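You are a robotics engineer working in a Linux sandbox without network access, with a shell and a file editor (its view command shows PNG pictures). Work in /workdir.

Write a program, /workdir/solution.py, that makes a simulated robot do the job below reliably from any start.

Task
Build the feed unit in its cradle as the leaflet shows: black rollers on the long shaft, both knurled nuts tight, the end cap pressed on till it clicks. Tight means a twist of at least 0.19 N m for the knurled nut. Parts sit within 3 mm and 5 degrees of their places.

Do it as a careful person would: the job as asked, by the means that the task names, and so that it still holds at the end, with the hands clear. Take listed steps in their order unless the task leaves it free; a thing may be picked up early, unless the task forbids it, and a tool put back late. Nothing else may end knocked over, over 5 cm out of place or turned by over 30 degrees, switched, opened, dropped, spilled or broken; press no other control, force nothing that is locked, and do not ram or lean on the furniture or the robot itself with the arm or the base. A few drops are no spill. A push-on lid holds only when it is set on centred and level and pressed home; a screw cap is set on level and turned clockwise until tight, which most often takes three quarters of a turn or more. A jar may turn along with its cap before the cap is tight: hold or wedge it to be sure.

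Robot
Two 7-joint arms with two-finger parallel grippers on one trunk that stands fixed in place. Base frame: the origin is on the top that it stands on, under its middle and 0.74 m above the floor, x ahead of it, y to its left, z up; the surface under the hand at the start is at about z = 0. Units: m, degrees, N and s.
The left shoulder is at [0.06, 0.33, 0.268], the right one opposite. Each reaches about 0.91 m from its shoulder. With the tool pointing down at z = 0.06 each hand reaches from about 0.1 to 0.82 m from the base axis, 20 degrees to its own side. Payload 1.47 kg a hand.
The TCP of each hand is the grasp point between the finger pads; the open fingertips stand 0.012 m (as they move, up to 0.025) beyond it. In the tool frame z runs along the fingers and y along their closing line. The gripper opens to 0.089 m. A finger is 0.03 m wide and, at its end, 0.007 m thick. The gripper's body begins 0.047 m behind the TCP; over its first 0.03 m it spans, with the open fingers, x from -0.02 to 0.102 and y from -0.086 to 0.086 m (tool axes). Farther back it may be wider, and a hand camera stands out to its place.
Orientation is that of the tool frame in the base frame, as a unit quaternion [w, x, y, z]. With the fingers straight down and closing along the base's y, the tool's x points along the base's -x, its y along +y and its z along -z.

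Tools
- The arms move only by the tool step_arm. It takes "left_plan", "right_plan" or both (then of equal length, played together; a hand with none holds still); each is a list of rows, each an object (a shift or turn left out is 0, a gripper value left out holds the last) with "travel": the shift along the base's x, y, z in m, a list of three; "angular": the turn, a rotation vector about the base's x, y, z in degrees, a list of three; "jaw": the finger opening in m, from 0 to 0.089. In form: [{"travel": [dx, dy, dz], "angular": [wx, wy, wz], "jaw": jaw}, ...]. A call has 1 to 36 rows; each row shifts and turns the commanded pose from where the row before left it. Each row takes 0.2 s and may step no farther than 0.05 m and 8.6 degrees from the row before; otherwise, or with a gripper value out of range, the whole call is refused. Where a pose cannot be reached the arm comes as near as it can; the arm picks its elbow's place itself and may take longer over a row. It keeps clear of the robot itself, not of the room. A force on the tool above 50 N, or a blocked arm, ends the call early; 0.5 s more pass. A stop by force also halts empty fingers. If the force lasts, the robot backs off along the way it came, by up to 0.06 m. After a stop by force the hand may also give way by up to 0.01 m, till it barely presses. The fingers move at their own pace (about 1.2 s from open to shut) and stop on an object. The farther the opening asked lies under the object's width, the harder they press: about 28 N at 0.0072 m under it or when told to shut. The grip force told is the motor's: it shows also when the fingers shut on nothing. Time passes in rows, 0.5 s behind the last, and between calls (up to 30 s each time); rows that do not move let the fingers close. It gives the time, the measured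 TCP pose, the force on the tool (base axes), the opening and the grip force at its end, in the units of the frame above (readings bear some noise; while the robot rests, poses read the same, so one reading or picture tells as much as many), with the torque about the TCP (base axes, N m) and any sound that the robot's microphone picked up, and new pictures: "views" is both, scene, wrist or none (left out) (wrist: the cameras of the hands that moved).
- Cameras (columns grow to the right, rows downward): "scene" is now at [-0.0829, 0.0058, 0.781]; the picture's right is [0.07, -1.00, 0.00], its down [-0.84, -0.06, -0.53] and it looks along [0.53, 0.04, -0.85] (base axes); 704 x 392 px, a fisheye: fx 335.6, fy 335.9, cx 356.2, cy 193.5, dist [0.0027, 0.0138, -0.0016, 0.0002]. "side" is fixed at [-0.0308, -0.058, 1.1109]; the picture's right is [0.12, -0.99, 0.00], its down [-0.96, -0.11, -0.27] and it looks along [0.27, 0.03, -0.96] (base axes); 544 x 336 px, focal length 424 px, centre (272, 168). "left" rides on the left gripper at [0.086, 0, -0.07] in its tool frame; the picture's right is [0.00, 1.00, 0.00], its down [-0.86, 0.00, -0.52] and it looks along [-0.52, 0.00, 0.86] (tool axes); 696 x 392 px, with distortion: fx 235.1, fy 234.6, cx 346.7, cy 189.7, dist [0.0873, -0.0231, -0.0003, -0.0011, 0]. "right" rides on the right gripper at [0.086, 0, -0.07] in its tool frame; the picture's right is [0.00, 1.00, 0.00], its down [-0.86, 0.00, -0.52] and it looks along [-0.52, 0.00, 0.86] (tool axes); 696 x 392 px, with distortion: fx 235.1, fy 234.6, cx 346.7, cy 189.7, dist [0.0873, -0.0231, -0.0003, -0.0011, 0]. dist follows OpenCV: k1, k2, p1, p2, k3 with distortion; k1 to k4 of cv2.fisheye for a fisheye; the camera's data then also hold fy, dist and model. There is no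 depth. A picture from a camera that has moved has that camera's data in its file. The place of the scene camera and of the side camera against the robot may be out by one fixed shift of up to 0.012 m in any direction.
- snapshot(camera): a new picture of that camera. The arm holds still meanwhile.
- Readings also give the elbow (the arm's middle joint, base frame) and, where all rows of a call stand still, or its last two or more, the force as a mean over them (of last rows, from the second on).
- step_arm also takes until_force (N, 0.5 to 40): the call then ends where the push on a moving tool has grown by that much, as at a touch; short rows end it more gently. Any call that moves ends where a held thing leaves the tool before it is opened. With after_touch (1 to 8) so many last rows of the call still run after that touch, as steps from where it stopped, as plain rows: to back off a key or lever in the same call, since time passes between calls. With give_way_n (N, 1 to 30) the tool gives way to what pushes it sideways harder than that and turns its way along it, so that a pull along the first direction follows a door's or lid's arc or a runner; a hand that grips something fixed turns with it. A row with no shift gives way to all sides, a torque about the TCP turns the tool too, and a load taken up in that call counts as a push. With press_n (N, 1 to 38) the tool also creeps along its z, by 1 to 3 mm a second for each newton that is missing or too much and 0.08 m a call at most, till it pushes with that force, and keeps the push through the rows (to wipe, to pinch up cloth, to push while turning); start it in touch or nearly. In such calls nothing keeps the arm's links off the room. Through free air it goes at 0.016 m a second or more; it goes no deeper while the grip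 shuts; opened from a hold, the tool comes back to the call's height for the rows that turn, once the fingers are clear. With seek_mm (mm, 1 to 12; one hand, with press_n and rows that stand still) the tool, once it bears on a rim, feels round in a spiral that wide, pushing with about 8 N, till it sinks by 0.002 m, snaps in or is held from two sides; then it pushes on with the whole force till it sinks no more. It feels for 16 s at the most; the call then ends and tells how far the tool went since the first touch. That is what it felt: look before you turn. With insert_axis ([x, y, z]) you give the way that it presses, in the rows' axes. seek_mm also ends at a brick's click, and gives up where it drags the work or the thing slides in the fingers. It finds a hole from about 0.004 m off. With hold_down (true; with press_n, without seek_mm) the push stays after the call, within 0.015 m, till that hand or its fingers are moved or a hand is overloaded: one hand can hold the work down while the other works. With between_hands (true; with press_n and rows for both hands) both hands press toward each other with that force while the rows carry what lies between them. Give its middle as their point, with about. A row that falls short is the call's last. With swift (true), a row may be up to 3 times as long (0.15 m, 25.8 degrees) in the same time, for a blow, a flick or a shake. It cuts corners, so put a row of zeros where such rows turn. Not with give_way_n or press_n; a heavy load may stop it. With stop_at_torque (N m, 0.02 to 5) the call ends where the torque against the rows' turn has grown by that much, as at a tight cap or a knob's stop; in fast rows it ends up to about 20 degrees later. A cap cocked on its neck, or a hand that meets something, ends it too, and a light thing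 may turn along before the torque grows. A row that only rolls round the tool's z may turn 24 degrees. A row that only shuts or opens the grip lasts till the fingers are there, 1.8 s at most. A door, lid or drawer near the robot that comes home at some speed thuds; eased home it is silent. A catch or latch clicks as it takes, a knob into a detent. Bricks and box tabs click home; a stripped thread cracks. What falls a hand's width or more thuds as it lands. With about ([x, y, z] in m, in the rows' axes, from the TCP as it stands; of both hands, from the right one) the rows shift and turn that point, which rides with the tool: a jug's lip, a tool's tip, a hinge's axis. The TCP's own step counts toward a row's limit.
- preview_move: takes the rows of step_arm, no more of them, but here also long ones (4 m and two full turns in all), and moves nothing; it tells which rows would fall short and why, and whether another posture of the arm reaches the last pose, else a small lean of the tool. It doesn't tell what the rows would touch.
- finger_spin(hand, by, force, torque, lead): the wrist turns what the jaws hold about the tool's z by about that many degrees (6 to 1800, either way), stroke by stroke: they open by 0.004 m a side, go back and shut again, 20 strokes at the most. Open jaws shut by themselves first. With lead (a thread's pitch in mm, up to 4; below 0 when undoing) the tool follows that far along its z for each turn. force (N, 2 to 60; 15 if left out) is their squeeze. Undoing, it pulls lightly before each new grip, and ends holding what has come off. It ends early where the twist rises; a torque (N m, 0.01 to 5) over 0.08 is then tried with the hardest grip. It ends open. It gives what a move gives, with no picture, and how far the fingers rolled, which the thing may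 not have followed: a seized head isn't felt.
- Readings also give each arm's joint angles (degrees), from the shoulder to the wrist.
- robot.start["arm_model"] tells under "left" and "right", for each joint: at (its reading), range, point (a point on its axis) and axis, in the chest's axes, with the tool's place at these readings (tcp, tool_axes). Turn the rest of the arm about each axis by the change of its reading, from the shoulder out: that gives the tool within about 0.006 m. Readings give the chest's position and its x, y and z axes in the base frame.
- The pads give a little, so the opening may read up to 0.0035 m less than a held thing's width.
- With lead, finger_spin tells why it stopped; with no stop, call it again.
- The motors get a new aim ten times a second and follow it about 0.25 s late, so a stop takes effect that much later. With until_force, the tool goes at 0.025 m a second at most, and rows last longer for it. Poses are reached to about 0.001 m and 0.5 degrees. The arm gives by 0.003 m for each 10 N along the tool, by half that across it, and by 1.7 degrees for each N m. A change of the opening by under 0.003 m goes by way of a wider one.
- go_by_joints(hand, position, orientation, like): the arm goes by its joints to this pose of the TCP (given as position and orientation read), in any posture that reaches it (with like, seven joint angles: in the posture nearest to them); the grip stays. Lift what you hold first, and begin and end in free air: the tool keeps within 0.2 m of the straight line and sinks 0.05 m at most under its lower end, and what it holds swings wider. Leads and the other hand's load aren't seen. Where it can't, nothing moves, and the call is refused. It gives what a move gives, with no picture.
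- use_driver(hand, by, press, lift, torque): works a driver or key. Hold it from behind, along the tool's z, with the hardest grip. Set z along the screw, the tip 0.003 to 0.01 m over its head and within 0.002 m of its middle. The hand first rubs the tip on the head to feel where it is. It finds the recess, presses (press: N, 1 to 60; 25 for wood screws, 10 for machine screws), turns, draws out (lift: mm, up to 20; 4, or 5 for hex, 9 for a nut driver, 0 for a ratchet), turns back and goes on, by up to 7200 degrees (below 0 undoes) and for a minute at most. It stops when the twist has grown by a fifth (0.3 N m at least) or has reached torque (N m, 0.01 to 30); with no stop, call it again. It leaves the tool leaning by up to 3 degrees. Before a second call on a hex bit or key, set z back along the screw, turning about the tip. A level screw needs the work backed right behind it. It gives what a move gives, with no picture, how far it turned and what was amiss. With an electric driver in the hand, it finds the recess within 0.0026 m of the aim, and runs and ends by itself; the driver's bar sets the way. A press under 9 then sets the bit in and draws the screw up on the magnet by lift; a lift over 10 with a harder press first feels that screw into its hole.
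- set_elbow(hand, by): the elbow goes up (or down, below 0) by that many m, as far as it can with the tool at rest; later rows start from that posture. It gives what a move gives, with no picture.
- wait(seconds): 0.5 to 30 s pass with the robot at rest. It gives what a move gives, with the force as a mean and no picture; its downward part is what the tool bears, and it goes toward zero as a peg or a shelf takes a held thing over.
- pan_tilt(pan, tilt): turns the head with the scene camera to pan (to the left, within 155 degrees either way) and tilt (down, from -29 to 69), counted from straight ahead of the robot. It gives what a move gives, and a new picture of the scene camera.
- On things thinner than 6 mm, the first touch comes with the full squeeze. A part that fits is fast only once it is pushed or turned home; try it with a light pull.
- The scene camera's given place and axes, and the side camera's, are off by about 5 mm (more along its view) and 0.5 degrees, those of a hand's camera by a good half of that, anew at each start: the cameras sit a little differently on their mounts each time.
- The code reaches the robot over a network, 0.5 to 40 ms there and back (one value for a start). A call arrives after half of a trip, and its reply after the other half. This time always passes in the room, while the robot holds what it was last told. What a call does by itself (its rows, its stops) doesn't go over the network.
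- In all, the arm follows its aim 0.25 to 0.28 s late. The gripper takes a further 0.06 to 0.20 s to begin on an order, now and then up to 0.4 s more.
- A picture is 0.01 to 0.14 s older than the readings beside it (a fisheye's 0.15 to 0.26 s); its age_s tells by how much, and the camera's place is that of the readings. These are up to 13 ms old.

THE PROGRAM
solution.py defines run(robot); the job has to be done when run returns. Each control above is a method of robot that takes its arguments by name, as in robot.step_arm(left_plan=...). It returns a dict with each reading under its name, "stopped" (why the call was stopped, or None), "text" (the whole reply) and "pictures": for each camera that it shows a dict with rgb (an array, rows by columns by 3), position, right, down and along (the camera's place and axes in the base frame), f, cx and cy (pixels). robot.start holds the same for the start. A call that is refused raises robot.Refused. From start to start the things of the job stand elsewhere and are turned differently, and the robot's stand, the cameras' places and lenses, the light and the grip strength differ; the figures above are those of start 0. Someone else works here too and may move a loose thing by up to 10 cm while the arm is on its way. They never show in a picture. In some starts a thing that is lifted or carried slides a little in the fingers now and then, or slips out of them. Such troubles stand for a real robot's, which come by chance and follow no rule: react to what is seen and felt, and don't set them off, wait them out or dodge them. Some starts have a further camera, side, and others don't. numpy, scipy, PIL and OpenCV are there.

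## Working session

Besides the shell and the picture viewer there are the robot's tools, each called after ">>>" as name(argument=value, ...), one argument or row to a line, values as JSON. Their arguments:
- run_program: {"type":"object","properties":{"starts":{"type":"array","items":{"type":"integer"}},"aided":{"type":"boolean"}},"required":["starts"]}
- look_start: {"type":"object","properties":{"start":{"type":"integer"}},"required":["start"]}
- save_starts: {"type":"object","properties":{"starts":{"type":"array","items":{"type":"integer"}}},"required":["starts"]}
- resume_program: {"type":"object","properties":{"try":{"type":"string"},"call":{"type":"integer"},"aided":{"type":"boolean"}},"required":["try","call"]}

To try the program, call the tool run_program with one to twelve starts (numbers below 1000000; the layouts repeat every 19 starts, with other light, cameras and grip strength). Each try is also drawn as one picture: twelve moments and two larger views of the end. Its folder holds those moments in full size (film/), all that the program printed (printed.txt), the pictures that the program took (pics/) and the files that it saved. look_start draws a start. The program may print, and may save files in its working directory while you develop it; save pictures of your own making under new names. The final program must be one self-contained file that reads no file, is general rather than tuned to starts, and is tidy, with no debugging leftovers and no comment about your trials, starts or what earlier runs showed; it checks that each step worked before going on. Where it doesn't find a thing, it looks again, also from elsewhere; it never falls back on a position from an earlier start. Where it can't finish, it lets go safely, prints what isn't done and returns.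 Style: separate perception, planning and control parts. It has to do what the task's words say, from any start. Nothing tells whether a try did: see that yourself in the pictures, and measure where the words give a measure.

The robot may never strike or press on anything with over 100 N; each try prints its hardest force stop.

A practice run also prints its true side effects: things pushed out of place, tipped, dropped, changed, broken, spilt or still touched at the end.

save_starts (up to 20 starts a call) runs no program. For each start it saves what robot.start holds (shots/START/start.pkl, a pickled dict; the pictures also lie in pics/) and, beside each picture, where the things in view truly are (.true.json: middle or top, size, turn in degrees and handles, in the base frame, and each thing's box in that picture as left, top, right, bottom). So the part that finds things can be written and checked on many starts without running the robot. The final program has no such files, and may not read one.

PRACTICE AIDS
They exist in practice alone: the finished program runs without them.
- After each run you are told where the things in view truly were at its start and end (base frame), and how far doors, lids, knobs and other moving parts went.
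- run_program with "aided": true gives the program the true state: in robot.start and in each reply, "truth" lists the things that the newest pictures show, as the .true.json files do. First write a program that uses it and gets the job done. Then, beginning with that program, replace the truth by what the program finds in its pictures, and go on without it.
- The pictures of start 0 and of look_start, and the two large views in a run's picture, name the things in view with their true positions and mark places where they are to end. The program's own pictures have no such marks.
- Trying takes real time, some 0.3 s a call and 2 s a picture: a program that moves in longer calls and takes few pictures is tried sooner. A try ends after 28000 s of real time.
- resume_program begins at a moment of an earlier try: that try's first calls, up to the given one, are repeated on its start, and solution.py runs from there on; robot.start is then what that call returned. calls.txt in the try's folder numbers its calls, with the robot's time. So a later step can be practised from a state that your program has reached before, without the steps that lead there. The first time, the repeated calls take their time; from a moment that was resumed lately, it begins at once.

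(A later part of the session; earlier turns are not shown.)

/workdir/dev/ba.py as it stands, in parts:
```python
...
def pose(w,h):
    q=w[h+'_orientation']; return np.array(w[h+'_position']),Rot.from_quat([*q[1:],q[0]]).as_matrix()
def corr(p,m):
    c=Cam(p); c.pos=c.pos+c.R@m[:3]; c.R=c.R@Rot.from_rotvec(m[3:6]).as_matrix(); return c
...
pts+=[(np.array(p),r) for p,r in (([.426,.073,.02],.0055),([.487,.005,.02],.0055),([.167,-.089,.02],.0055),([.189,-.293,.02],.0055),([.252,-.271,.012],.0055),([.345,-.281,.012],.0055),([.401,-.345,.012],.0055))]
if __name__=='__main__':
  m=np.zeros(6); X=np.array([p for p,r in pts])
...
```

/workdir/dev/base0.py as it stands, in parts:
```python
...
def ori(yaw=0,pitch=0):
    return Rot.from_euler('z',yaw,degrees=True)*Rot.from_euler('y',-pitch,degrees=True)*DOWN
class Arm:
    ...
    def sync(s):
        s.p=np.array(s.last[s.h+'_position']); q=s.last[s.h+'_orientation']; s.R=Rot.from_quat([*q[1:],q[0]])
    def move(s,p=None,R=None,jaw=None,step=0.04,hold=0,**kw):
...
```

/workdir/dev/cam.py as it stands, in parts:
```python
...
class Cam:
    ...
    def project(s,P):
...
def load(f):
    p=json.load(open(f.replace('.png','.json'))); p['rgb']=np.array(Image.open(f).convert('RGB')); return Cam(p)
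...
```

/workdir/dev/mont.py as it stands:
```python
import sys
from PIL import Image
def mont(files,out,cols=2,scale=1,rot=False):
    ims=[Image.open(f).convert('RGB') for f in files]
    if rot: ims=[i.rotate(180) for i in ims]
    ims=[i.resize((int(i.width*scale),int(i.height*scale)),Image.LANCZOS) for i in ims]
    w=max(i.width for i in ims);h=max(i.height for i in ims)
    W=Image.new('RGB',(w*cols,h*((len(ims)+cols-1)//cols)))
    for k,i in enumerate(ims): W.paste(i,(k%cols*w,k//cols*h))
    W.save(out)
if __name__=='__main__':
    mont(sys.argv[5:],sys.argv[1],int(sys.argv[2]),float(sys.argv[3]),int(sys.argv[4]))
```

>>> run_program(
  starts=[0],
  aided=true,
)

```text
start 0: the program ran to its end; ended at 125 s after 81 calls; force stops 0; side effects: none; picture: runs/005_start0/film.png
truly, at the start (base frame, m): lower frame middle [0.474, 0.236, 0.054], turned -87.0 degrees; top plate middle [0.466, -0.138, 0.005], turned -88.0 degrees; flanged bush middle [0.247, 0.241, 0.009], turned 103.0 degrees; flanged bush middle [0.129, 0.006, 0.009], turned -19.0 degrees; flanged bush middle [0.189, 0.032, 0.009], turned 157.0 degrees; flanged bush middle [0.238, -0.087, 0.009], turned 41.0 degrees; long drive shaft middle [0.392, 0.274, 0.068], turned -90.0 degrees; short idler shaft middle [0.392, 0.226, 0.056], turned -90.0 degrees; spacer sleeve middle [0.252, -0.271, 0.006], turned -40.0 degrees; rubber roller middle [0.167, -0.089, 0.01], turned -126.0 degrees; spacer sleeve middle [0.396, -0.123, 0.006], turned -153.0 degrees; rubber roller middle [0.189, -0.293, 0.01], turned -40.0 degrees; spacer sleeve middle [0.345, -0.281, 0.006], turned -91.0 degrees; nylon roller middle [0.426, 0.073, 0.01], turned -117.0 degrees; spacer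 sleeve middle [0.401, -0.345, 0.006], turned -88.0 degrees; nylon roller middle [0.487, 0.005, 0.01], turned -79.0 degrees
truly, at the end (base frame, m): lower frame middle [0.474, 0.236, 0.054], turned -87.0 degrees; top plate middle [0.466, -0.138, 0.005], turned -88.0 degrees; flanged bush middle [0.247, 0.241, 0.009], turned 103.0 degrees; flanged bush middle [0.129, 0.006, 0.009], turned -19.0 degrees; flanged bush middle [0.189, 0.032, 0.009], turned 157.0 degrees; flanged bush middle [0.238, -0.087, 0.009], turned 41.0 degrees; long drive shaft middle [0.392, 0.274, 0.068], turned -90.0 degrees; short idler shaft middle [0.392, 0.226, 0.056], turned -96.0 degrees; spacer sleeve middle [0.252, -0.271, 0.006], turned -40.0 degrees; rubber roller middle [0.167, -0.089, 0.01], turned -126.0 degrees; spacer sleeve middle [0.396, -0.123, 0.006], turned -153.0 degrees; rubber roller middle [0.189, -0.293, 0.01], turned -40.0 degrees; spacer sleeve middle [0.345, -0.281, 0.006], turned -91.0 degrees; nylon roller middle [0.426, 0.073, 0.01], turned -117.0 degrees; spacer sleeve middle [0.401, -0.345, 0.006], turned -88.0 degrees; nylon roller middle [0.487, 0.005, 0.01], turned -79.0 degrees
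] None [54.8, -14.1, 2.2, 172.5, 1.6, 21.8, -34.6] [-2.1, 0.5, 0.4] 0.0701 91.7
left to [0.2  0.12 0.01] err [-0.3 -1.4 15.8] stopped in row 5 (left hand): the force on the tool changed by as much as was asked; the commanded pose now lies on the row's line, as far along as the tool got [54.7, -13.4, 2.2, 172.5, 1.6, 20.9, -34.6] [-2.1, 0.7, 1.0] 0.0701 93.3
TOUCH table0.07 [0.1993, 0.1186, 0.026] [-1.83, -0.33, 0.6]
left to [0.2  0.12 0.2 ] err [ 0.7  1.1 -0.8] None [54.1, -44.9, 1.7, 158.6, 1.4, 66.2, -35.3] [0.4, 0.2, -1.2] 0.0701 96.3
right to [ 0.36 -0.36  0.4 ] err [-0.5  0.3 -0.5] None [-54.2, -15.8, 10.0, 117.7, 46.2, 119.0, 51.9] [-0.5, 0.0, 0.1] 0.0888 99.6
left to [0.392 0.226 0.2  ] err [-0.6  1.5  0. ] None [41.1, -24.0, -22.3, 143.4, -10.2, 59.4, -64.2] [-0.5, -0.9, -0.1] 0.0498 101.5
left to [0.392 0.226 0.139] err [-0.4  1.8 -0.1] None [41.1, -17.7, -24.0, 149.4, -9.7, 47.2, -65.3] [0.6, 0.2, -0.4] 0.0498 102.8
left to [0.392 0.226 0.109] err [-0.2  1.5 -0.3] None [41.5, -13.3, -24.9, 151.5, -8.5, 40.9, -66.4] [-0.2, 0.2, -0.6] 0.0498 104.0
left to [0.392 0.226 0.109] err [-0.3  1.6 -0.4] None [41.5, -13.3, -24.9, 151.5, -8.5, 40.9, -66.4] [0.4, -0.4, -0.3] 0.0096 105.5
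left to [0.392 0.226 0.27 ] err [0.7 2.4 1. ] None [41.9, -27.3, -20.9, 134.0, -9.8, 71.9, -63.8] [-0.2, 0.9, -1.3] 0.0096 107.8
left to [0.36 0.   0.39] err [-0.4  0.5 -1.6] None [51.2, -5.3, -3.3, 96.4, -0.3, 88.9, -42.0] [-0.5, -0.5, -0.4] 0.0096 109.7
right to [ 0.36 -0.06  0.35] err [ 0.9  0.4 -2.3] None [-39.9, -44.8, 38.6, 141.9, 82.4, 97.3, 70.7] [0.7, 1.0, 0.0] 0.0888 111.8
right to [ 0.36 -0.03  0.35] err [-0.3  0.  -0.7] None [-35.3, -39.5, 40.0, 148.3, 97.1, 96.2, 63.7] [-1.0, 0.6, -0.2] 0.0888 114.0
right to [ 0.36 -0.36  0.4 ] err [-0.1 -0.1 -1.7] None [-55.1, -15.9, 10.7, 118.1, 46.6, 118.9, 51.5] [0.3, 0.6, -1.1] 0.0888 117.5
left to [0.392 0.226 0.27 ] err [2.4 2.3 0.3] None [41.9, -26.9, -21.0, 133.8, -9.8, 71.7, -64.0] [0.2, 0.6, 0.3] 0.0096 119.4
left to [0.392 0.226 0.155] err [1.7 1.  2.3] None [41.2, -19.4, -23.6, 147.4, -9.8, 50.9, -65.0] [-0.2, 0.5, -0.4] 0.0096 120.5
left to [0.392 0.226 0.11 ] err [1.  1.  0.2] None [41.6, -13.3, -25.0, 151.2, -8.4, 41.1, -66.5] [-0.2, -0.3, -0.9] 0.0096 122.8
left to [0.392 0.226 0.11 ] err [1.  1.  0.1] None [41.6, -13.3, -25.0, 151.2, -8.4, 41.1, -66.5] [0.2, 0.4, -0.3] 0.0506 124.2
left to [0.392 0.226 0.2  ] err [ 0.   1.7 -0.4] None [42.3, -24.2, -23.4, 143.4, -10.9, 59.2, -63.7] [-0.1, 0.1, 0.3] 0.0506 125.3
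```

```bash
cd /workdir/dev; grep -B1 TOUCH ../runs/005_start0/printed.txt | sed 's/(left hand).*got//' | grep -v '^--'| cut -c1-170; cat > g.py <<'E'
from ba import *
log=pickle.load(open('/workdir/runs/005_start0/log.pkl','rb')); m=np.load('m0.npy')
def rect(c,p,u,v,xr,zr,res,grid):
    xs=np.arange(*xr,res); zs=np.arange(*zr,res); X,Z=np.meshgrid(xs,zs)
    P=np.array(p)+X[...,None]*np.array(u)/1000+Z[...,None]*np.array(v)/1000
    uv=c.project(P).astype(np.float32); im=cv2.remap(c.rgb,uv[...,0],uv[...,1],cv2.INTER_CUBIC)
    for x in range(int(np.ceil(xr[0]/grid))*grid,xr[1],grid):
        k=int((x-xr[0])/res); im[::4,k]=(255,0,0); cv2.putText(im,str(x),(k+1,10),0,0.33,(255,0,255))
    for z in range(int(np.ceil(zr[0]/grid))*grid,zr[1],grid):
        k=int((z-zr[0])/res); im[k,::4]=(255,0,0); cv2.putText(im,str(z),(0,k-1),0,0.33,(255,0,255))
    return im
def side(c,p,xr,zr,res,grid):
    d=np.array(p)-c.pos; u=np.array([d[1],-d[0],0]); u/=np.linalg.norm(u); return rect(c,p,u,[0,0,-1],xr,zr,res,grid)
if __name__=='__main__':
  c=lambda i:corr(log[i][2],m)
  zr=(-140,0)
  p,R=pose(log[6][1],'left')
  a=np.hstack([side(c(4),[.392,.274,0],(-15,15),zr,.15,10),side(c(4),[.392,.226,0],(-15,15),zr,.15,10),side(c(5),[.4773,.1762,0],(-15,15),zr,.15,10),side(Cam(log[6][2]),p,(-15,15),(-10,130),.15,10),
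   rect(c(0),[.322,-.03,.006],[1,0,0],[0,-1,0],(-50,50),(-112,112),.24,10)[:934],rect(c(1),[.322,-.03,.012],[1,0,0],[0,-1,0],(-50,50),(-112,112),.24,10)[:934]])
  Image.fromarray(a).save('/tmp/a.png')
E
python3 g.py
```

```text
left to [0.392 0.274 0.15 ] err [ 1.4 -0.4  5.9] stopped in row 11  [47.1, -24.8, -36.8, 149.1, -18.3, 52.7, -65.8] [0.4, 0.1, 0.8] 0.0 34.0
TOUCH long [0.3934, 0.2737, 0.1559] [-0.44, -0.02, 0.38]
left to [ 0.322 -0.03   0.025] err [-0.9 -0.1  7.2] stopped in row 9  [64.7, 15.9, -10.3, 134.1, 5.7, 30.3, -40.1] [-0.3, 0.2, 0.6] 0.0 43.1
TOUCH cradle [0.321, -0.0299, 0.0322] [-0.24, 0.02, 0.29]
left to [0.322 0.047 0.025] err [-0.6  0.2 14.5] stopped in row 9  [58.8, 6.0, -11.2, 146.6, 2.7, 27.5, -44.8] [0.1, 0.6, 0.3] 0.0 51.5
TOUCH rail [0.3213, 0.0474, 0.0395] [0.32, -0.49, 1.01]
left to [0.2   0.12  0.015] err [ 0.2 -0.1  9.3] stopped in row 8  [59.4, -13.2, -3.9, 172.8, -2.3, 20.4, -32.3] [0.2, -0.6, -0.1] 0.0 60.1
TOUCH table0 [0.2002, 0.1199, 0.0244] [-0.11, 0.16, -0.14]
left to [0.2  0.12 0.01] err [ 0.1 -0.4 15.4] stopped in row 6  [58.0, -13.4, -2.1, 172.7, -1.2, 20.6, -32.9] [0.6, 0.3, 0.4] 0.0197 68.5
TOUCH table0.02 [0.2002, 0.1205, 0.0252] [0.02, -0.1, -0.01]
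left to [0.2  0.12 0.01] err [ 0.4  1.3 15. ] stopped in row 6  [56.7, -13.4, -0.7, 172.9, -0.3, 20.5, -33.8] [-0.9, 0.2, -0.3] 0.0348 76.7
TOUCH table0.035 [0.2005, 0.1214, 0.025] [0.02, -0.01, 0.63]
left to [0.2  0.12 0.01] err [ 0.1 -0.5 12.8] stopped in row 8  [55.7, -12.6, 0.9, 172.8, 0.7, 19.8, -34.1] [-0.5, -0.6, 0.7] 0.0501 85.2
TOUCH table0.05 [0.2001, 0.1195, 0.0228] [0.19, 0.41, 0.13]
left to [0.2  0.12 0.01] err [-0.3 -1.4 15.8] stopped in row 5  [54.7, -13.4, 2.2, 172.5, 1.6, 20.9, -34.6] [-2.1, 0.7, 1.0] 0.0701 93.3
TOUCH table0.07 [0.1993, 0.1186, 0.026] [-1.83, -0.33, 0.6]
```

View /tmp/a.png

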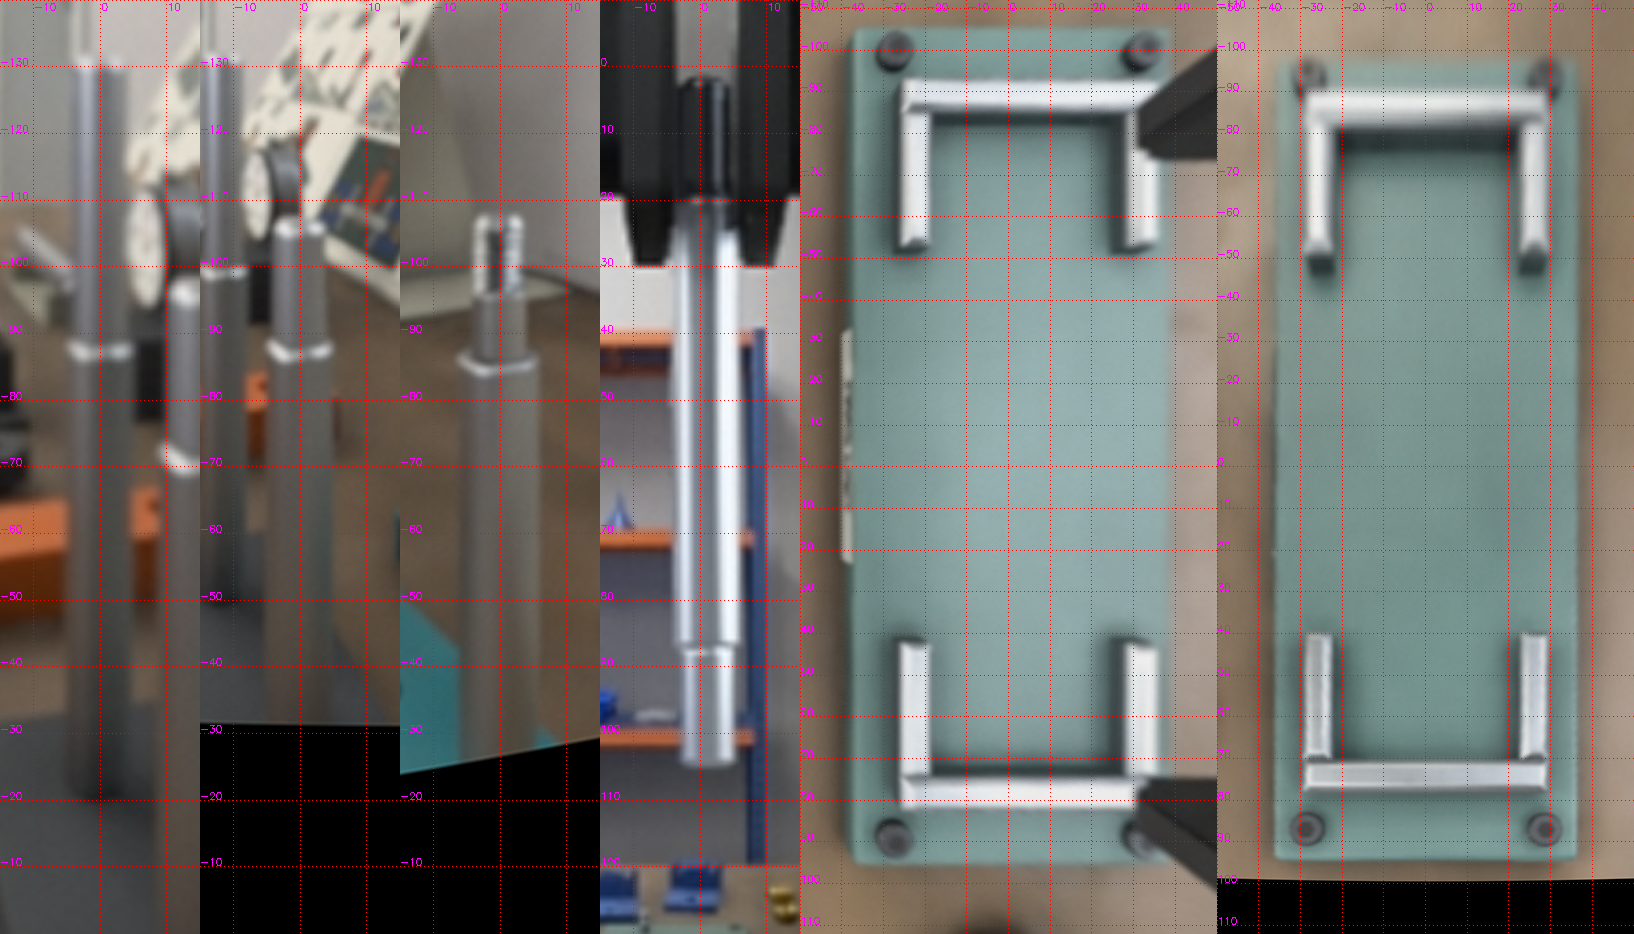

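```bash
cd /workdir; cat dev/base0.py > solution.py; cat >> solution.py <<'E'
def run(robot):
    np.set_printoptions(precision=1,suppress=True,linewidth=200)
    L=Arm(robot,'left')
    def st(rows,**k):
        r=robot.step_arm(left_plan=[{'travel':list(map(float,d))} for d in rows],**k); return np.array(r['left_position'])
    for gain,hold in ((1,0),(0.6,0),(1,3),(0.6,3)):
      for p in ([0.322,-0.01,0.15],[0.3,-0.15,0.12]):
        L.sync(); L.move(p,ori(90)); q=np.array(L.last['left_position']); out=[]
        for i in range(7):
            q=st([gain*(p-q)]+[[0,0,0]]*hold); out.append((q-p)*1000)
        print(gain,hold,*out)
    for ax in range(3):
        q0=q; out=[]
        for i in range(24):
            d=np.zeros(3); d[ax]=0.0002*(1 if i<12 else -1); q=st([d]); out.append((q-q0)*1000)
        print(np.array(out).T)
    for kw in ({},{'until_force':5}):
        q0=q; out=[]
        for i in range(12):
            q=st([[0,0,-0.001]]*2,**kw); out.append((q-q0)*1000)
        print(np.array(out).T)
    print(robot.preview_move(left_plan=[{'travel':[0.6,0,0]}]))
    print(robot.preview_move(left_plan=[{'travel':[-0.28,0.15,0]}]))
    print(robot.preview_move(left_plan=[{'travel':[0.0,0.1,0]}]))
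    print(robot.set_elbow(hand='left',by=0.1)['text'])
E
```

```text
(no output)
```

>>> run_program(
  starts=[0],
  aided=true,
)

```text
start 0: the program ran to its end; ended at 149 s after 164 calls; force stops 0; side effects: none; picture: runs/006_start0/film.png
truly, at the start (base frame, m): lower frame middle [0.474, 0.236, 0.054], turned -87.0 degrees; top plate middle [0.466, -0.138, 0.005], turned -88.0 degrees; flanged bush middle [0.247, 0.241, 0.009], turned 103.0 degrees; flanged bush middle [0.129, 0.006, 0.009], turned -19.0 degrees; flanged bush middle [0.189, 0.032, 0.009], turned 157.0 degrees; flanged bush middle [0.238, -0.087, 0.009], turned 41.0 degrees; long drive shaft middle [0.392, 0.274, 0.068], turned -90.0 degrees; short idler shaft middle [0.392, 0.226, 0.056], turned -90.0 degrees; spacer sleeve middle [0.252, -0.271, 0.006], turned -40.0 degrees; rubber roller middle [0.167, -0.089, 0.01], turned -126.0 degrees; spacer sleeve middle [0.396, -0.123, 0.006], turned -153.0 degrees; rubber roller middle [0.189, -0.293, 0.01], turned -40.0 degrees; spacer sleeve middle [0.345, -0.281, 0.006], turned -91.0 degrees; nylon roller middle [0.426, 0.073, 0.01], turned -117.0 degrees; spacer sleeve middle [0.401, -0.345, 0.006], turned -88.0 degrees; nylon roller middle [0.487, 0.005, 0.01], turned -79.0 degrees
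truly, at the end (base frame, m): lower frame middle [0.474, 0.236, 0.054], turned -87.0 degrees; top plate middle [0.466, -0.138, 0.005], turned -88.0 degrees; flanged bush middle [0.247, 0.241, 0.009], turned 103.0 degrees; flanged bush middle [0.129, 0.006, 0.009], turned -19.0 degrees; flanged bush middle [0.189, 0.032, 0.009], turned 157.0 degrees; flanged bush middle [0.238, -0.087, 0.009], turned 41.0 degrees; long drive shaft middle [0.392, 0.274, 0.068], turned -90.0 degrees; short idler shaft middle [0.392, 0.226, 0.056], turned -90.0 degrees; spacer sleeve middle [0.252, -0.271, 0.006], turned -40.0 degrees; rubber roller middle [0.167, -0.089, 0.01], turned -126.0 degrees; spacer sleeve middle [0.396, -0.123, 0.006], turned -153.0 degrees; rubber roller middle [0.189, -0.293, 0.01], turned -40.0 degrees; spacer sleeve middle [0.345, -0.281, 0.006], turned -91.0 degrees; nylon roller middle [0.426, 0.073, 0.01], turned -117.0 degrees; spacer sleeve middle [0.401, -0.345, 0.006], turned -88.0 degrees; nylon roller middle [0.487, 0.005, 0.01], turned -79.0 degrees
ze': [0.02, 0.02, 0.018], 'yaw': 157.0, 'tilt': 0, 'foot_top_z': [0.0, 0.018]}, {'name': 'flanged bush', 'centre': [0.238, -0.087, 0.009], 'size': [0.02, 0.02, 0.018], 'yaw': 41.0, 'tilt': 0, 'foot_top_z': [0.0, 0.018]}, {'name': 'long drive shaft', 'centre': [0.392, 0.274, 0.068], 'size': [0.01, 0.01, 0.126], 'yaw': -90.0, 'tilt': 0, 'foot_top_z': [0.005, 0.132]}, {'name': 'short idler shaft', 'centre': [0.392, 0.226, 0.056], 'size': [0.01, 0.01, 0.102], 'yaw': -90.0, 'tilt': 0, 'foot_top_z': [0.005, 0.107]}, {'name': 'spacer sleeve', 'centre': [0.252, -0.271, 0.006], 'size': [0.017, 0.017, 0.012], 'yaw': -40.0, 'tilt': 0, 'foot_top_z': [0.0, 0.012]}, {'name': 'rubber roller', 'centre': [0.167, -0.089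, 0.01], 'size': [0.03, 0.03, 0.02], 'yaw': -126.0, 'tilt': 0, 'foot_top_z': [0.0, 0.02]}, {'name': 'spacer sleeve', 'centre': [0.396, -0.123, 0.006], 'size': [0.017, 0.017, 0.012], 'yaw': -153.0, 'tilt': 0, 'foot_top_z': [0.0, 0.012]}, {'name': 'rubber roller', 'centre': [0.189, -0.293, 0.01], 'size': [0.03, 0.03, 0.02], 'yaw': -40.0, 'tilt': 0, 'foot_top_z': [0.0, 0.02]}, {'name': 'spacer sleeve', 'centre': [0.345, -0.281, 0.006], 'size': [0.017, 0.017, 0.012], 'yaw': -91.0, 'tilt': 0, 'foot_top_z': [0.0, 0.012]}, {'name': 'nylon roller', 'centre': [0.426, 0.073, 0.01], 'size': [0.03, 0.03, 0.02], 'yaw': -117.0, 'tilt': 0, 'foot_top_z': [0.0, 0.02]}, {'name': 'spacer sleeve', 'centre': [0.401, -0.345, 0.006], 'size': [0.017, 0.017, 0.012], 'yaw': -88.0, 'tilt': 0, 'foot_top_z': [0.0, 0.012]}, {'name': 'nylon roller', 'centre': [0.487, 0.005, 0.01], 'size': [0.03, 0.03, 0.02], 'yaw': -79.0, 'tilt': 0, 'foot_top_z': [0.0, 0.02]}], 'pictures': {}}
clock: 148.7
left_position: [0.3002, -0.1496, 0.0729]
left_orientation: [-0.001, -0.707, 0.707, 0.001]
left_wrist_force: [-0.2, -0.3, -0.2]
left_moment: [0.0, -0.02, 0.01]
left_gripper_width: 0.0887
left_gripper_force: 0.0
left_joint angles: [41.7, 26.2, 23.3, 111.8, -14.1, 44.9, -16.9]
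left_elbow: [0.1746, 0.1985, 0.5087]
left hand out of reach, approached as far as the arm can: row 1
right_position: [0.2688, -0.6716, 0.278]
right_orientation: [0.0, 0.0, 1.0, 0.0]
right_wrist_force: [-0.1, 0.2, -0.1]
right_moment: [-0.03, 0.02, -0.03]
right_gripper_width: 0.0888
right_gripper_force: 0.1
right_joint angles: [-81.1, -15.9, 20.1, 124.0, 5.7, 71.1, 116.5]
right_elbow: [0.0721, -0.2927, 0.5603]
chest position: [0.0, -0.0, 0.2681]
chest axes: [[1.0, 0.0, 0.0], [0.0, 1.0, 0.0], [0.0, 0.0, 1.0]]
head pan, tilt: [4.3, 57.8]
```

```bash
cd /workdir; head -26 runs/006_start0/printed.txt | cut -c1-200
```

```text
left to [ 0.3 -0.   0.1] err [-0.9  0.6 -0.3] None [32.1, -1.8, 20.2, 132.6, 1.0, 49.4, -38.3] [0.7, 0.7, 0.3] 0.0887 3.0
1 0 [ 0.3 -0.4  1.1] [ 0.2 -0.2 -0.3] [ 0.3  1.  -0.4] [-0.8 -0.4  1. ] [ 0.4 -0.2 -0.2] [ 0.3 -0.2 -0.1] [ 0.3 -0.2 -0.2]
left to [ 0.3 -0.1  0.1] err [ 2.9 -1.9  1.4] None [41.9, 21.6, 23.5, 109.2, -11.1, 51.3, -19.0] [0.5, 0.6, -0.7] 0.0887 10.1
1 0 [-1.1  0.8 -1.2] [-0.8  0.9 -0.3] [ 0.7 -0.4 -0.5] [-0.6 -0.7  0.6] [-0.6  0.4 -0.6] [0.7 0.7 0.6] [-0.5 -0.6 -0.6]
left to [ 0.3 -0.   0.1] err [-2.3  0.9  0. ] None [30.6, -2.5, 21.9, 133.4, 1.1, 48.6, -38.3] [0.8, 0.1, 0.8] 0.0887 17.3
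0.6 0 [-0.8  0.7 -0.9] [-0.8  0.5 -0.7] [-0.8  0.5 -0.7] [0.1 0.6 0.2] [0.1 0.5 0.1] [ 0.1 -0.5  0.4] [-0.8 -0.6  0.2]
left to [ 0.3 -0.1  0.1] err [ 2.8 -2.4 -0.4] None [40.6, 22.2, 24.9, 109.0, -11.8, 51.4, -18.6] [0.4, 0.5, 0.2] 0.0887 23.6
0.6 0 [ 0.7 -0.6 -0.5] [ 0.7 -0.4 -0.7] [-0.9  0.5  0.3] [0.3 0.4 0. ] [0.1 0.4 0. ] [0.1 0.4 0. ] [-1.   0.3 -0.2]
left to [ 0.3 -0.   0.1] err [-4.8  2.3 -0.2] None [28.8, -2.9, 23.7, 133.8, 1.7, 48.8, -38.6] [0.5, 0.9, 0.3] 0.0887 30.3
1 3 [ 1.  -0.3 -0.4] [-0.1  0.8  0.6] [ 0.  -0.3  0.6] [ 0.1 -0.2 -0.4] [-0.2  0.8  0.5] [ 0.  -0.1  0.4] [ 0.  -0.1  0.4]
left to [ 0.3 -0.1  0.1] err [ 4.7 -5.4 -0.9] None [39.5, 23.0, 26.2, 108.2, -12.7, 51.6, -18.2] [0.1, -0.3, -0.4] 0.0887 41.1
1 3 [-0.3  2.4  0.4] [ 0.   0.1 -0.6] [0.1 0.1 0.4] [0.1 0.1 0.4] [ 0.2 -0.3 -0.1] [ 0.2 -0.4  0. ] [0.1 0.6 0. ]
left to [ 0.3 -0.   0.1] err [-5.8  7.   0.6] None [27.1, -3.8, 25.1, 134.4, 2.2, 49.0, -39.3] [0.1, 0.0, -0.4] 0.0887 52.4
0.6 3 [-1.5  2.4  0.7] [-0.1  1.2  0.6] [ 0.1 -0.2 -0.4] [ 0.1 -0.2 -0.4] [ 0.3 -1.1  0.2] [ 0.1 -0.2  0.6] [ 0.1 -0.2  0.6]
left to [ 0.3 -0.1  0.1] err [ 5.5 -6.9  0. ] None [41.1, 23.0, 24.5, 107.7, -11.7, 51.9, -18.8] [0.4, -0.3, 0.7] 0.0887 63.8
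0.6 3 [ 2.  -1.6 -0.1] [ 0.2 -1.6 -0.4] [ 0.  -0.5 -0.4] [ 0.  -0.5 -0.4] [ 0.  -0.5 -0.4] [ 0.7  0.6 -0.4] [0.  0.2 0.6]
[[ 0.   0.9  0.8  0.8  0.8  1.9  1.8  1.9  1.9  2.   2.9  2.7  2.7  1.8  1.9  1.9  1.9  1.9  1.1  1.1  1.1  1.1  1.1  1.1]
 [ 0.   0.3  0.2  0.2  0.2 -0.4 -0.3 -0.5 -0.5 -0.5  0.6 -0.3 -0.3 -0.4 -0.3 -0.3 -0.3 -0.3  0.7 -0.3 -0.4 -0.4 -0.4 -0.4]
 [ 0.  -0.2 -0.2 -0.1 -0.1  0.7  0.7 -0.6 -0.4 -0.4 -0.4 -0.4 -0.3 -0.5 -0.4 -0.5 -0.5 -0.5  0.7  0.2  0.4  0.5  0.4  0.4]]
[[-1.5 -0.2 -0.3 -0.3 -1.5 -1.4 -0.3 -0.4 -0.7 -0.8 -0.7 -0.8 -0.8 -0.8 -0.8 -0.8 -1.8 -0.7 -0.8 -0.8 -0.7 -0.6 -0.6 -0.6]
 [-0.1  1.1  1.1  1.1  1.   1.1  1.2  1.1  1.2  1.5  1.5  2.3  2.3  2.3  2.3  2.3  2.3  1.5  1.4  1.4  0.5  0.4  0.5  0.5]
 [ 0.   0.2  0.1  0.1 -0.1 -0.1 -0.1 -0.1  0.  -0.6 -0.5 -0.7 -0.8 -0.8 -0.8 -0.8 -0.6 -0.4 -0.4 -0.3 -0.7 -0.6 -0.6 -0.6]]
[[ 0.   0.   0.   0.   0.   0.   0.   0.   0.  -1.2 -1.1 -1.1 -1.1 -0.1 -0.2 -0.2 -0.2 -0.9 -0.8  0.3  0.3  0.1  0.   0. ]
 [-0.1  0.  -0.2 -0.1 -0.1 -0.1  0.   0.   0.  -0.3 -0.2 -0.2 -0.2 -0.1 -0.2 -0.2 -0.2 -1.1 -1.2 -0.9 -0.9  0.1  0.2  0.2]
 [ 0.   0.   1.2  1.1  1.1  2.2  2.   2.   2.   1.8  1.8  1.8  1.8  1.7  1.7  1.8  1.7  1.7  1.8  1.4  0.5  0.5  0.4  0.3]]
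[[ -0.1   0.2   0.2   0.   -0.1  -0.2  -0.1   0.2   0.2   0.2   0.4   0.4]
```

```bash
cd /workdir; sed -n 26,34p runs/006_start0/printed.txt | sed "s/'truth'.*//" | cut -c1-1100
```

```text
[[ -0.1   0.2   0.2   0.   -0.1  -0.2  -0.1   0.2   0.2   0.2   0.4   0.4]
 [ -0.8  -0.1  -0.3  -0.2  -0.4  -0.1  -0.5  -0.5  -0.7  -0.9  -0.9  -0.8]
 [ -2.4  -4.5  -5.8  -8.2 -10.5 -12.6 -14.9 -16.7 -18.9 -21.  -22.  -24.5]]
[[  0.1  -0.1  -0.4  -1.3  -1.2  -0.9   0.3  -1.1  -0.7  -0.9  -0.8  -0.5]
 [  0.3   0.1   0.    0.8   0.3   0.4   0.5   0.3   1.1  -0.1   0.1   0.8]
 [ -2.1  -3.3  -5.7  -8.  -10.2 -12.6 -13.5 -15.8 -17.8 -19.9 -21.1 -23.4]]
{'stopped': None, 'text': 'left hand would fall short: row 1 (row 1: the arm is stretched; short by 0.303 m and 0.0 degrees; no clear posture reaches the last pose from here)', 'left hand would fall short': 'row 1 (row 1: the arm is stretched; short by 0.303 m and 0.0 degrees; no clear posture reaches the last pose from here)', 
{'stopped': None, 'text': "left hand would fall short: row 1 (row 1: the arm would meet the robot's body; short by 0.069 m and 0.0 degrees; no clear posture reaches the last pose from here)", 'left hand would fall short': "row 1 (row 1: the arm would meet the robot's body; short by 0.069 m and 0.0 degrees; no clear posture reaches the last pose from here)", 
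{'stopped': None, 'text': 'every row is in reach', 'every row is in reach': '', 
```

```bash
cd /workdir; cat dev/base0.py | sed 's/^        print(s.h.*/        if s.last["stopped"] or np.linalg.norm(e)>0.008: print(s.h,p,e,s.last["stopped"])/' > solution.py; cat >> solution.py <<'E'
def run(robot):
    L=Arm(robot,'left'); R=Arm(robot,'right'); log=[]
    def snap(tag,cam):
        w=robot.wait(seconds=0.5)
        r=robot.snapshot(camera=cam); log.append((tag,{k:v for k,v in w.items() if k not in('text','truth')},r['pictures'][cam]))
    t=[t for t in robot.start['truth'] if t['name']=='long drive shaft'][0]['centre']
    cx,cy=t[0]-0.07,t[1]-0.299
    L.move([*L.p[:2],0.35]); R.move([*R.p[:2],0.35])
    L.move([0.40,0.25,0.35],ori(90)); L.move([0.15,0.66,0.35],ori(180))
    R.move([0.40,-0.5,0.35],ori(90)) if R.last['right_joint angles'][6]>0 else R.move([0.40,-0.4,0.35],ori(-90))
    R.move(R=ori(180))
    R.move([0.10,-0.68,0.35],ori(150))
    r=robot.pan_tilt(pan=float(np.degrees(np.arctan2(cy,0.6))),tilt=62); snap('scene','scene')
    R.move([0.36,-0.55,0.33],ori(90))
    for x,y,yaw in ((0.45,cy-0.3,90),(0.3,cy-0.3,90),(0.3,cy-0.2,180),(0.25,cy-0.05 if cy>-0.1 else -0.15,270),(0.45,cy-0.1,270),(cx,cy,180)):
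        R.move([x,y,0.25],ori(yaw)); snap('s','right')
    R.move([0.38,-0.5,0.35],ori(150)); R.move([0.10,-0.68,0.35],ori(150))
    L.move([0.40,0.35,0.33],ori(270))
    for x,y,yaw in ((0.45,cy+0.3,270),(0.3,cy+0.3,270),(0.3,cy+0.2,180),(0.25,cy+0.05,90),(0.45,cy+0.1,90)):
        L.move([x,y,0.25],ori(yaw)); snap('s','left')
    pickle.dump(log,open('log.pkl','wb'))
E
```

```text
(no output)
```

>>> run_program(
  starts=[21,22],
  aided=true,
)

```text
start 21: the program ran to its end; ended at 67 s after 47 calls; force stops 0; side effects: none; picture: runs/007_start21/film.png
truly, at the start (base frame, m): lower frame middle [0.482, 0.076, 0.054], turned -96.0 degrees; top plate middle [0.48, -0.122, 0.005], turned -109.0 degrees; flanged bush middle [0.181, 0.087, 0.009], turned 83.0 degrees; flanged bush middle [0.583, 0.234, 0.009], turned 147.0 degrees; flanged bush middle [0.246, 0.068, 0.009], turned 102.0 degrees; flanged bush middle [0.422, 0.014, 0.009], turned 56.0 degrees; long drive shaft middle [0.392, 0.274, 0.068], turned -90.0 degrees; short idler shaft middle [0.392, 0.226, 0.056], turned -90.0 degrees; rubber roller middle [0.383, 0.089, 0.01], turned 157.0 degrees; spacer sleeve middle [0.344, -0.342, 0.006], turned -26.0 degrees; rubber roller middle [0.231, -0.048, 0.01], turned 179.0 degrees; spacer sleeve middle [0.327, -0.257, 0.006], turned 88.0 degrees; nylon roller middle [0.349, -0.164, 0.01], turned 146.0 degrees; spacer sleeve middle [0.475, -0.249, 0.006], turned -95.0 degrees; nylon roller middle [0.392, -0.055, 0.01], turned -141.0 degrees; belt pulley middle [0.546, -0.288, 0.007], turned 21.0 degrees
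truly, at the end (base frame, m): lower frame middle [0.482, 0.076, 0.054], turned -96.0 degrees; top plate middle [0.48, -0.122, 0.005], turned -109.0 degrees; flanged bush middle [0.181, 0.087, 0.009], turned 83.0 degrees; flanged bush middle [0.583, 0.234, 0.009], turned 147.0 degrees; flanged bush middle [0.246, 0.068, 0.009], turned 102.0 degrees; flanged bush middle [0.422, 0.014, 0.009], turned 56.0 degrees; long drive shaft middle [0.392, 0.274, 0.068], turned -90.0 degrees; short idler shaft middle [0.392, 0.226, 0.056], turned -90.0 degrees; spacer sleeve middle [0.22, 0.006, 0.006], turned -92.0 degrees; rubber roller middle [0.383, 0.089, 0.01], turned 157.0 degrees; spacer sleeve middle [0.344, -0.342, 0.006], turned -26.0 degrees; rubber roller middle [0.231, -0.048, 0.01], turned 179.0 degrees; spacer sleeve middle [0.327, -0.257, 0.006], turned 88.0 degrees; nylon roller middle [0.349, -0.164, 0.01], turned 146.0 degrees; spacer sleeve middle [0.475, -0.249, 0.006], turned -95.0 degrees; nylon roller middle [0.392, -0.055, 0.01], turned -141.0 degrees

start 22: the program ran to its end; ended at 67 s after 47 calls; force stops 0; side effects: none; picture: runs/007_start22/film.png
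truly, at the start (base frame, m): lower frame middle [0.193, -0.342, 0.054], turned -78.0 degrees; top plate middle [0.399, -0.496, 0.005], turned 173.0 degrees; flanged bush middle [0.435, -0.327, 0.009], turned -124.0 degrees; flanged bush middle [0.305, -0.04, 0.009], turned -13.0 degrees; flanged bush middle [0.447, -0.232, 0.009], turned -114.0 degrees; flanged bush middle [0.443, -0.171, 0.009], turned 63.0 degrees; long drive shaft middle [0.392, -0.026, 0.068], turned -90.0 degrees; short idler shaft middle [0.392, -0.074, 0.056], turned -90.0 degrees; spacer sleeve middle [0.252, -0.581, 0.006], turned 40.0 degrees; rubber roller middle [0.162, -0.508, 0.01], turned -157.0 degrees; spacer sleeve middle [0.257, -0.249, 0.006], turned -99.0 degrees; rubber roller middle [0.27, -0.528, 0.01], turned 110.0 degrees; spacer sleeve middle [0.135, -0.615, 0.006], turned -127.0 degrees; nylon roller middle [0.466, -0.599, 0.01], turned -3.0 degrees; spacer sleeve middle [0.473, -0.423, 0.006], turned -145.0 degrees; nylon roller middle [0.407, -0.417, 0.01], turned 105.0 degrees
truly, at the end (base frame, m): lower frame middle [0.193, -0.342, 0.054], turned -78.0 degrees; top plate middle [0.399, -0.496, 0.005], turned 173.0 degrees; flanged bush middle [0.435, -0.327, 0.009], turned -124.0 degrees; flanged bush middle [0.305, -0.04, 0.009], turned -13.0 degrees; flanged bush middle [0.447, -0.232, 0.009], turned -114.0 degrees; flanged bush middle [0.443, -0.171, 0.009], turned 63.0 degrees; long drive shaft middle [0.392, -0.026, 0.068], turned -90.0 degrees; short idler shaft middle [0.392, -0.074, 0.056], turned -90.0 degrees; spacer sleeve middle [0.252, -0.581, 0.006], turned 40.0 degrees; rubber roller middle [0.162, -0.508, 0.01], turned -157.0 degrees; spacer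 sleeve middle [0.257, -0.249, 0.006], turned -99.0 degrees; rubber roller middle [0.27, -0.528, 0.01], turned 110.0 degrees; spacer sleeve middle [0.135, -0.615, 0.006], turned -127.0 degrees; nylon roller middle [0.466, -0.599, 0.01], turned -3.0 degrees; spacer sleeve middle [0.473, -0.423, 0.006], turned -145.0 degrees; nylon roller middle [0.407, -0.417, 0.01], turned 105.0 degrees
left [ 0.25  -0.275  0.25 ] [ 0.0079  0.0205 -0.0002] None
left [ 0.45  -0.225  0.25 ] [ 0.0078  0.0203 -0.0007] None
```

```bash
cd /workdir; ls runs; python3 dev/mont.py /tmp/a.png 3 0.9 0 $(ls runs/*_start21/pics/*.png | tail -12)
```

```text
002_start0
003_start0
004_start0
005_start0
006_start0
007_start21
007_start22
```

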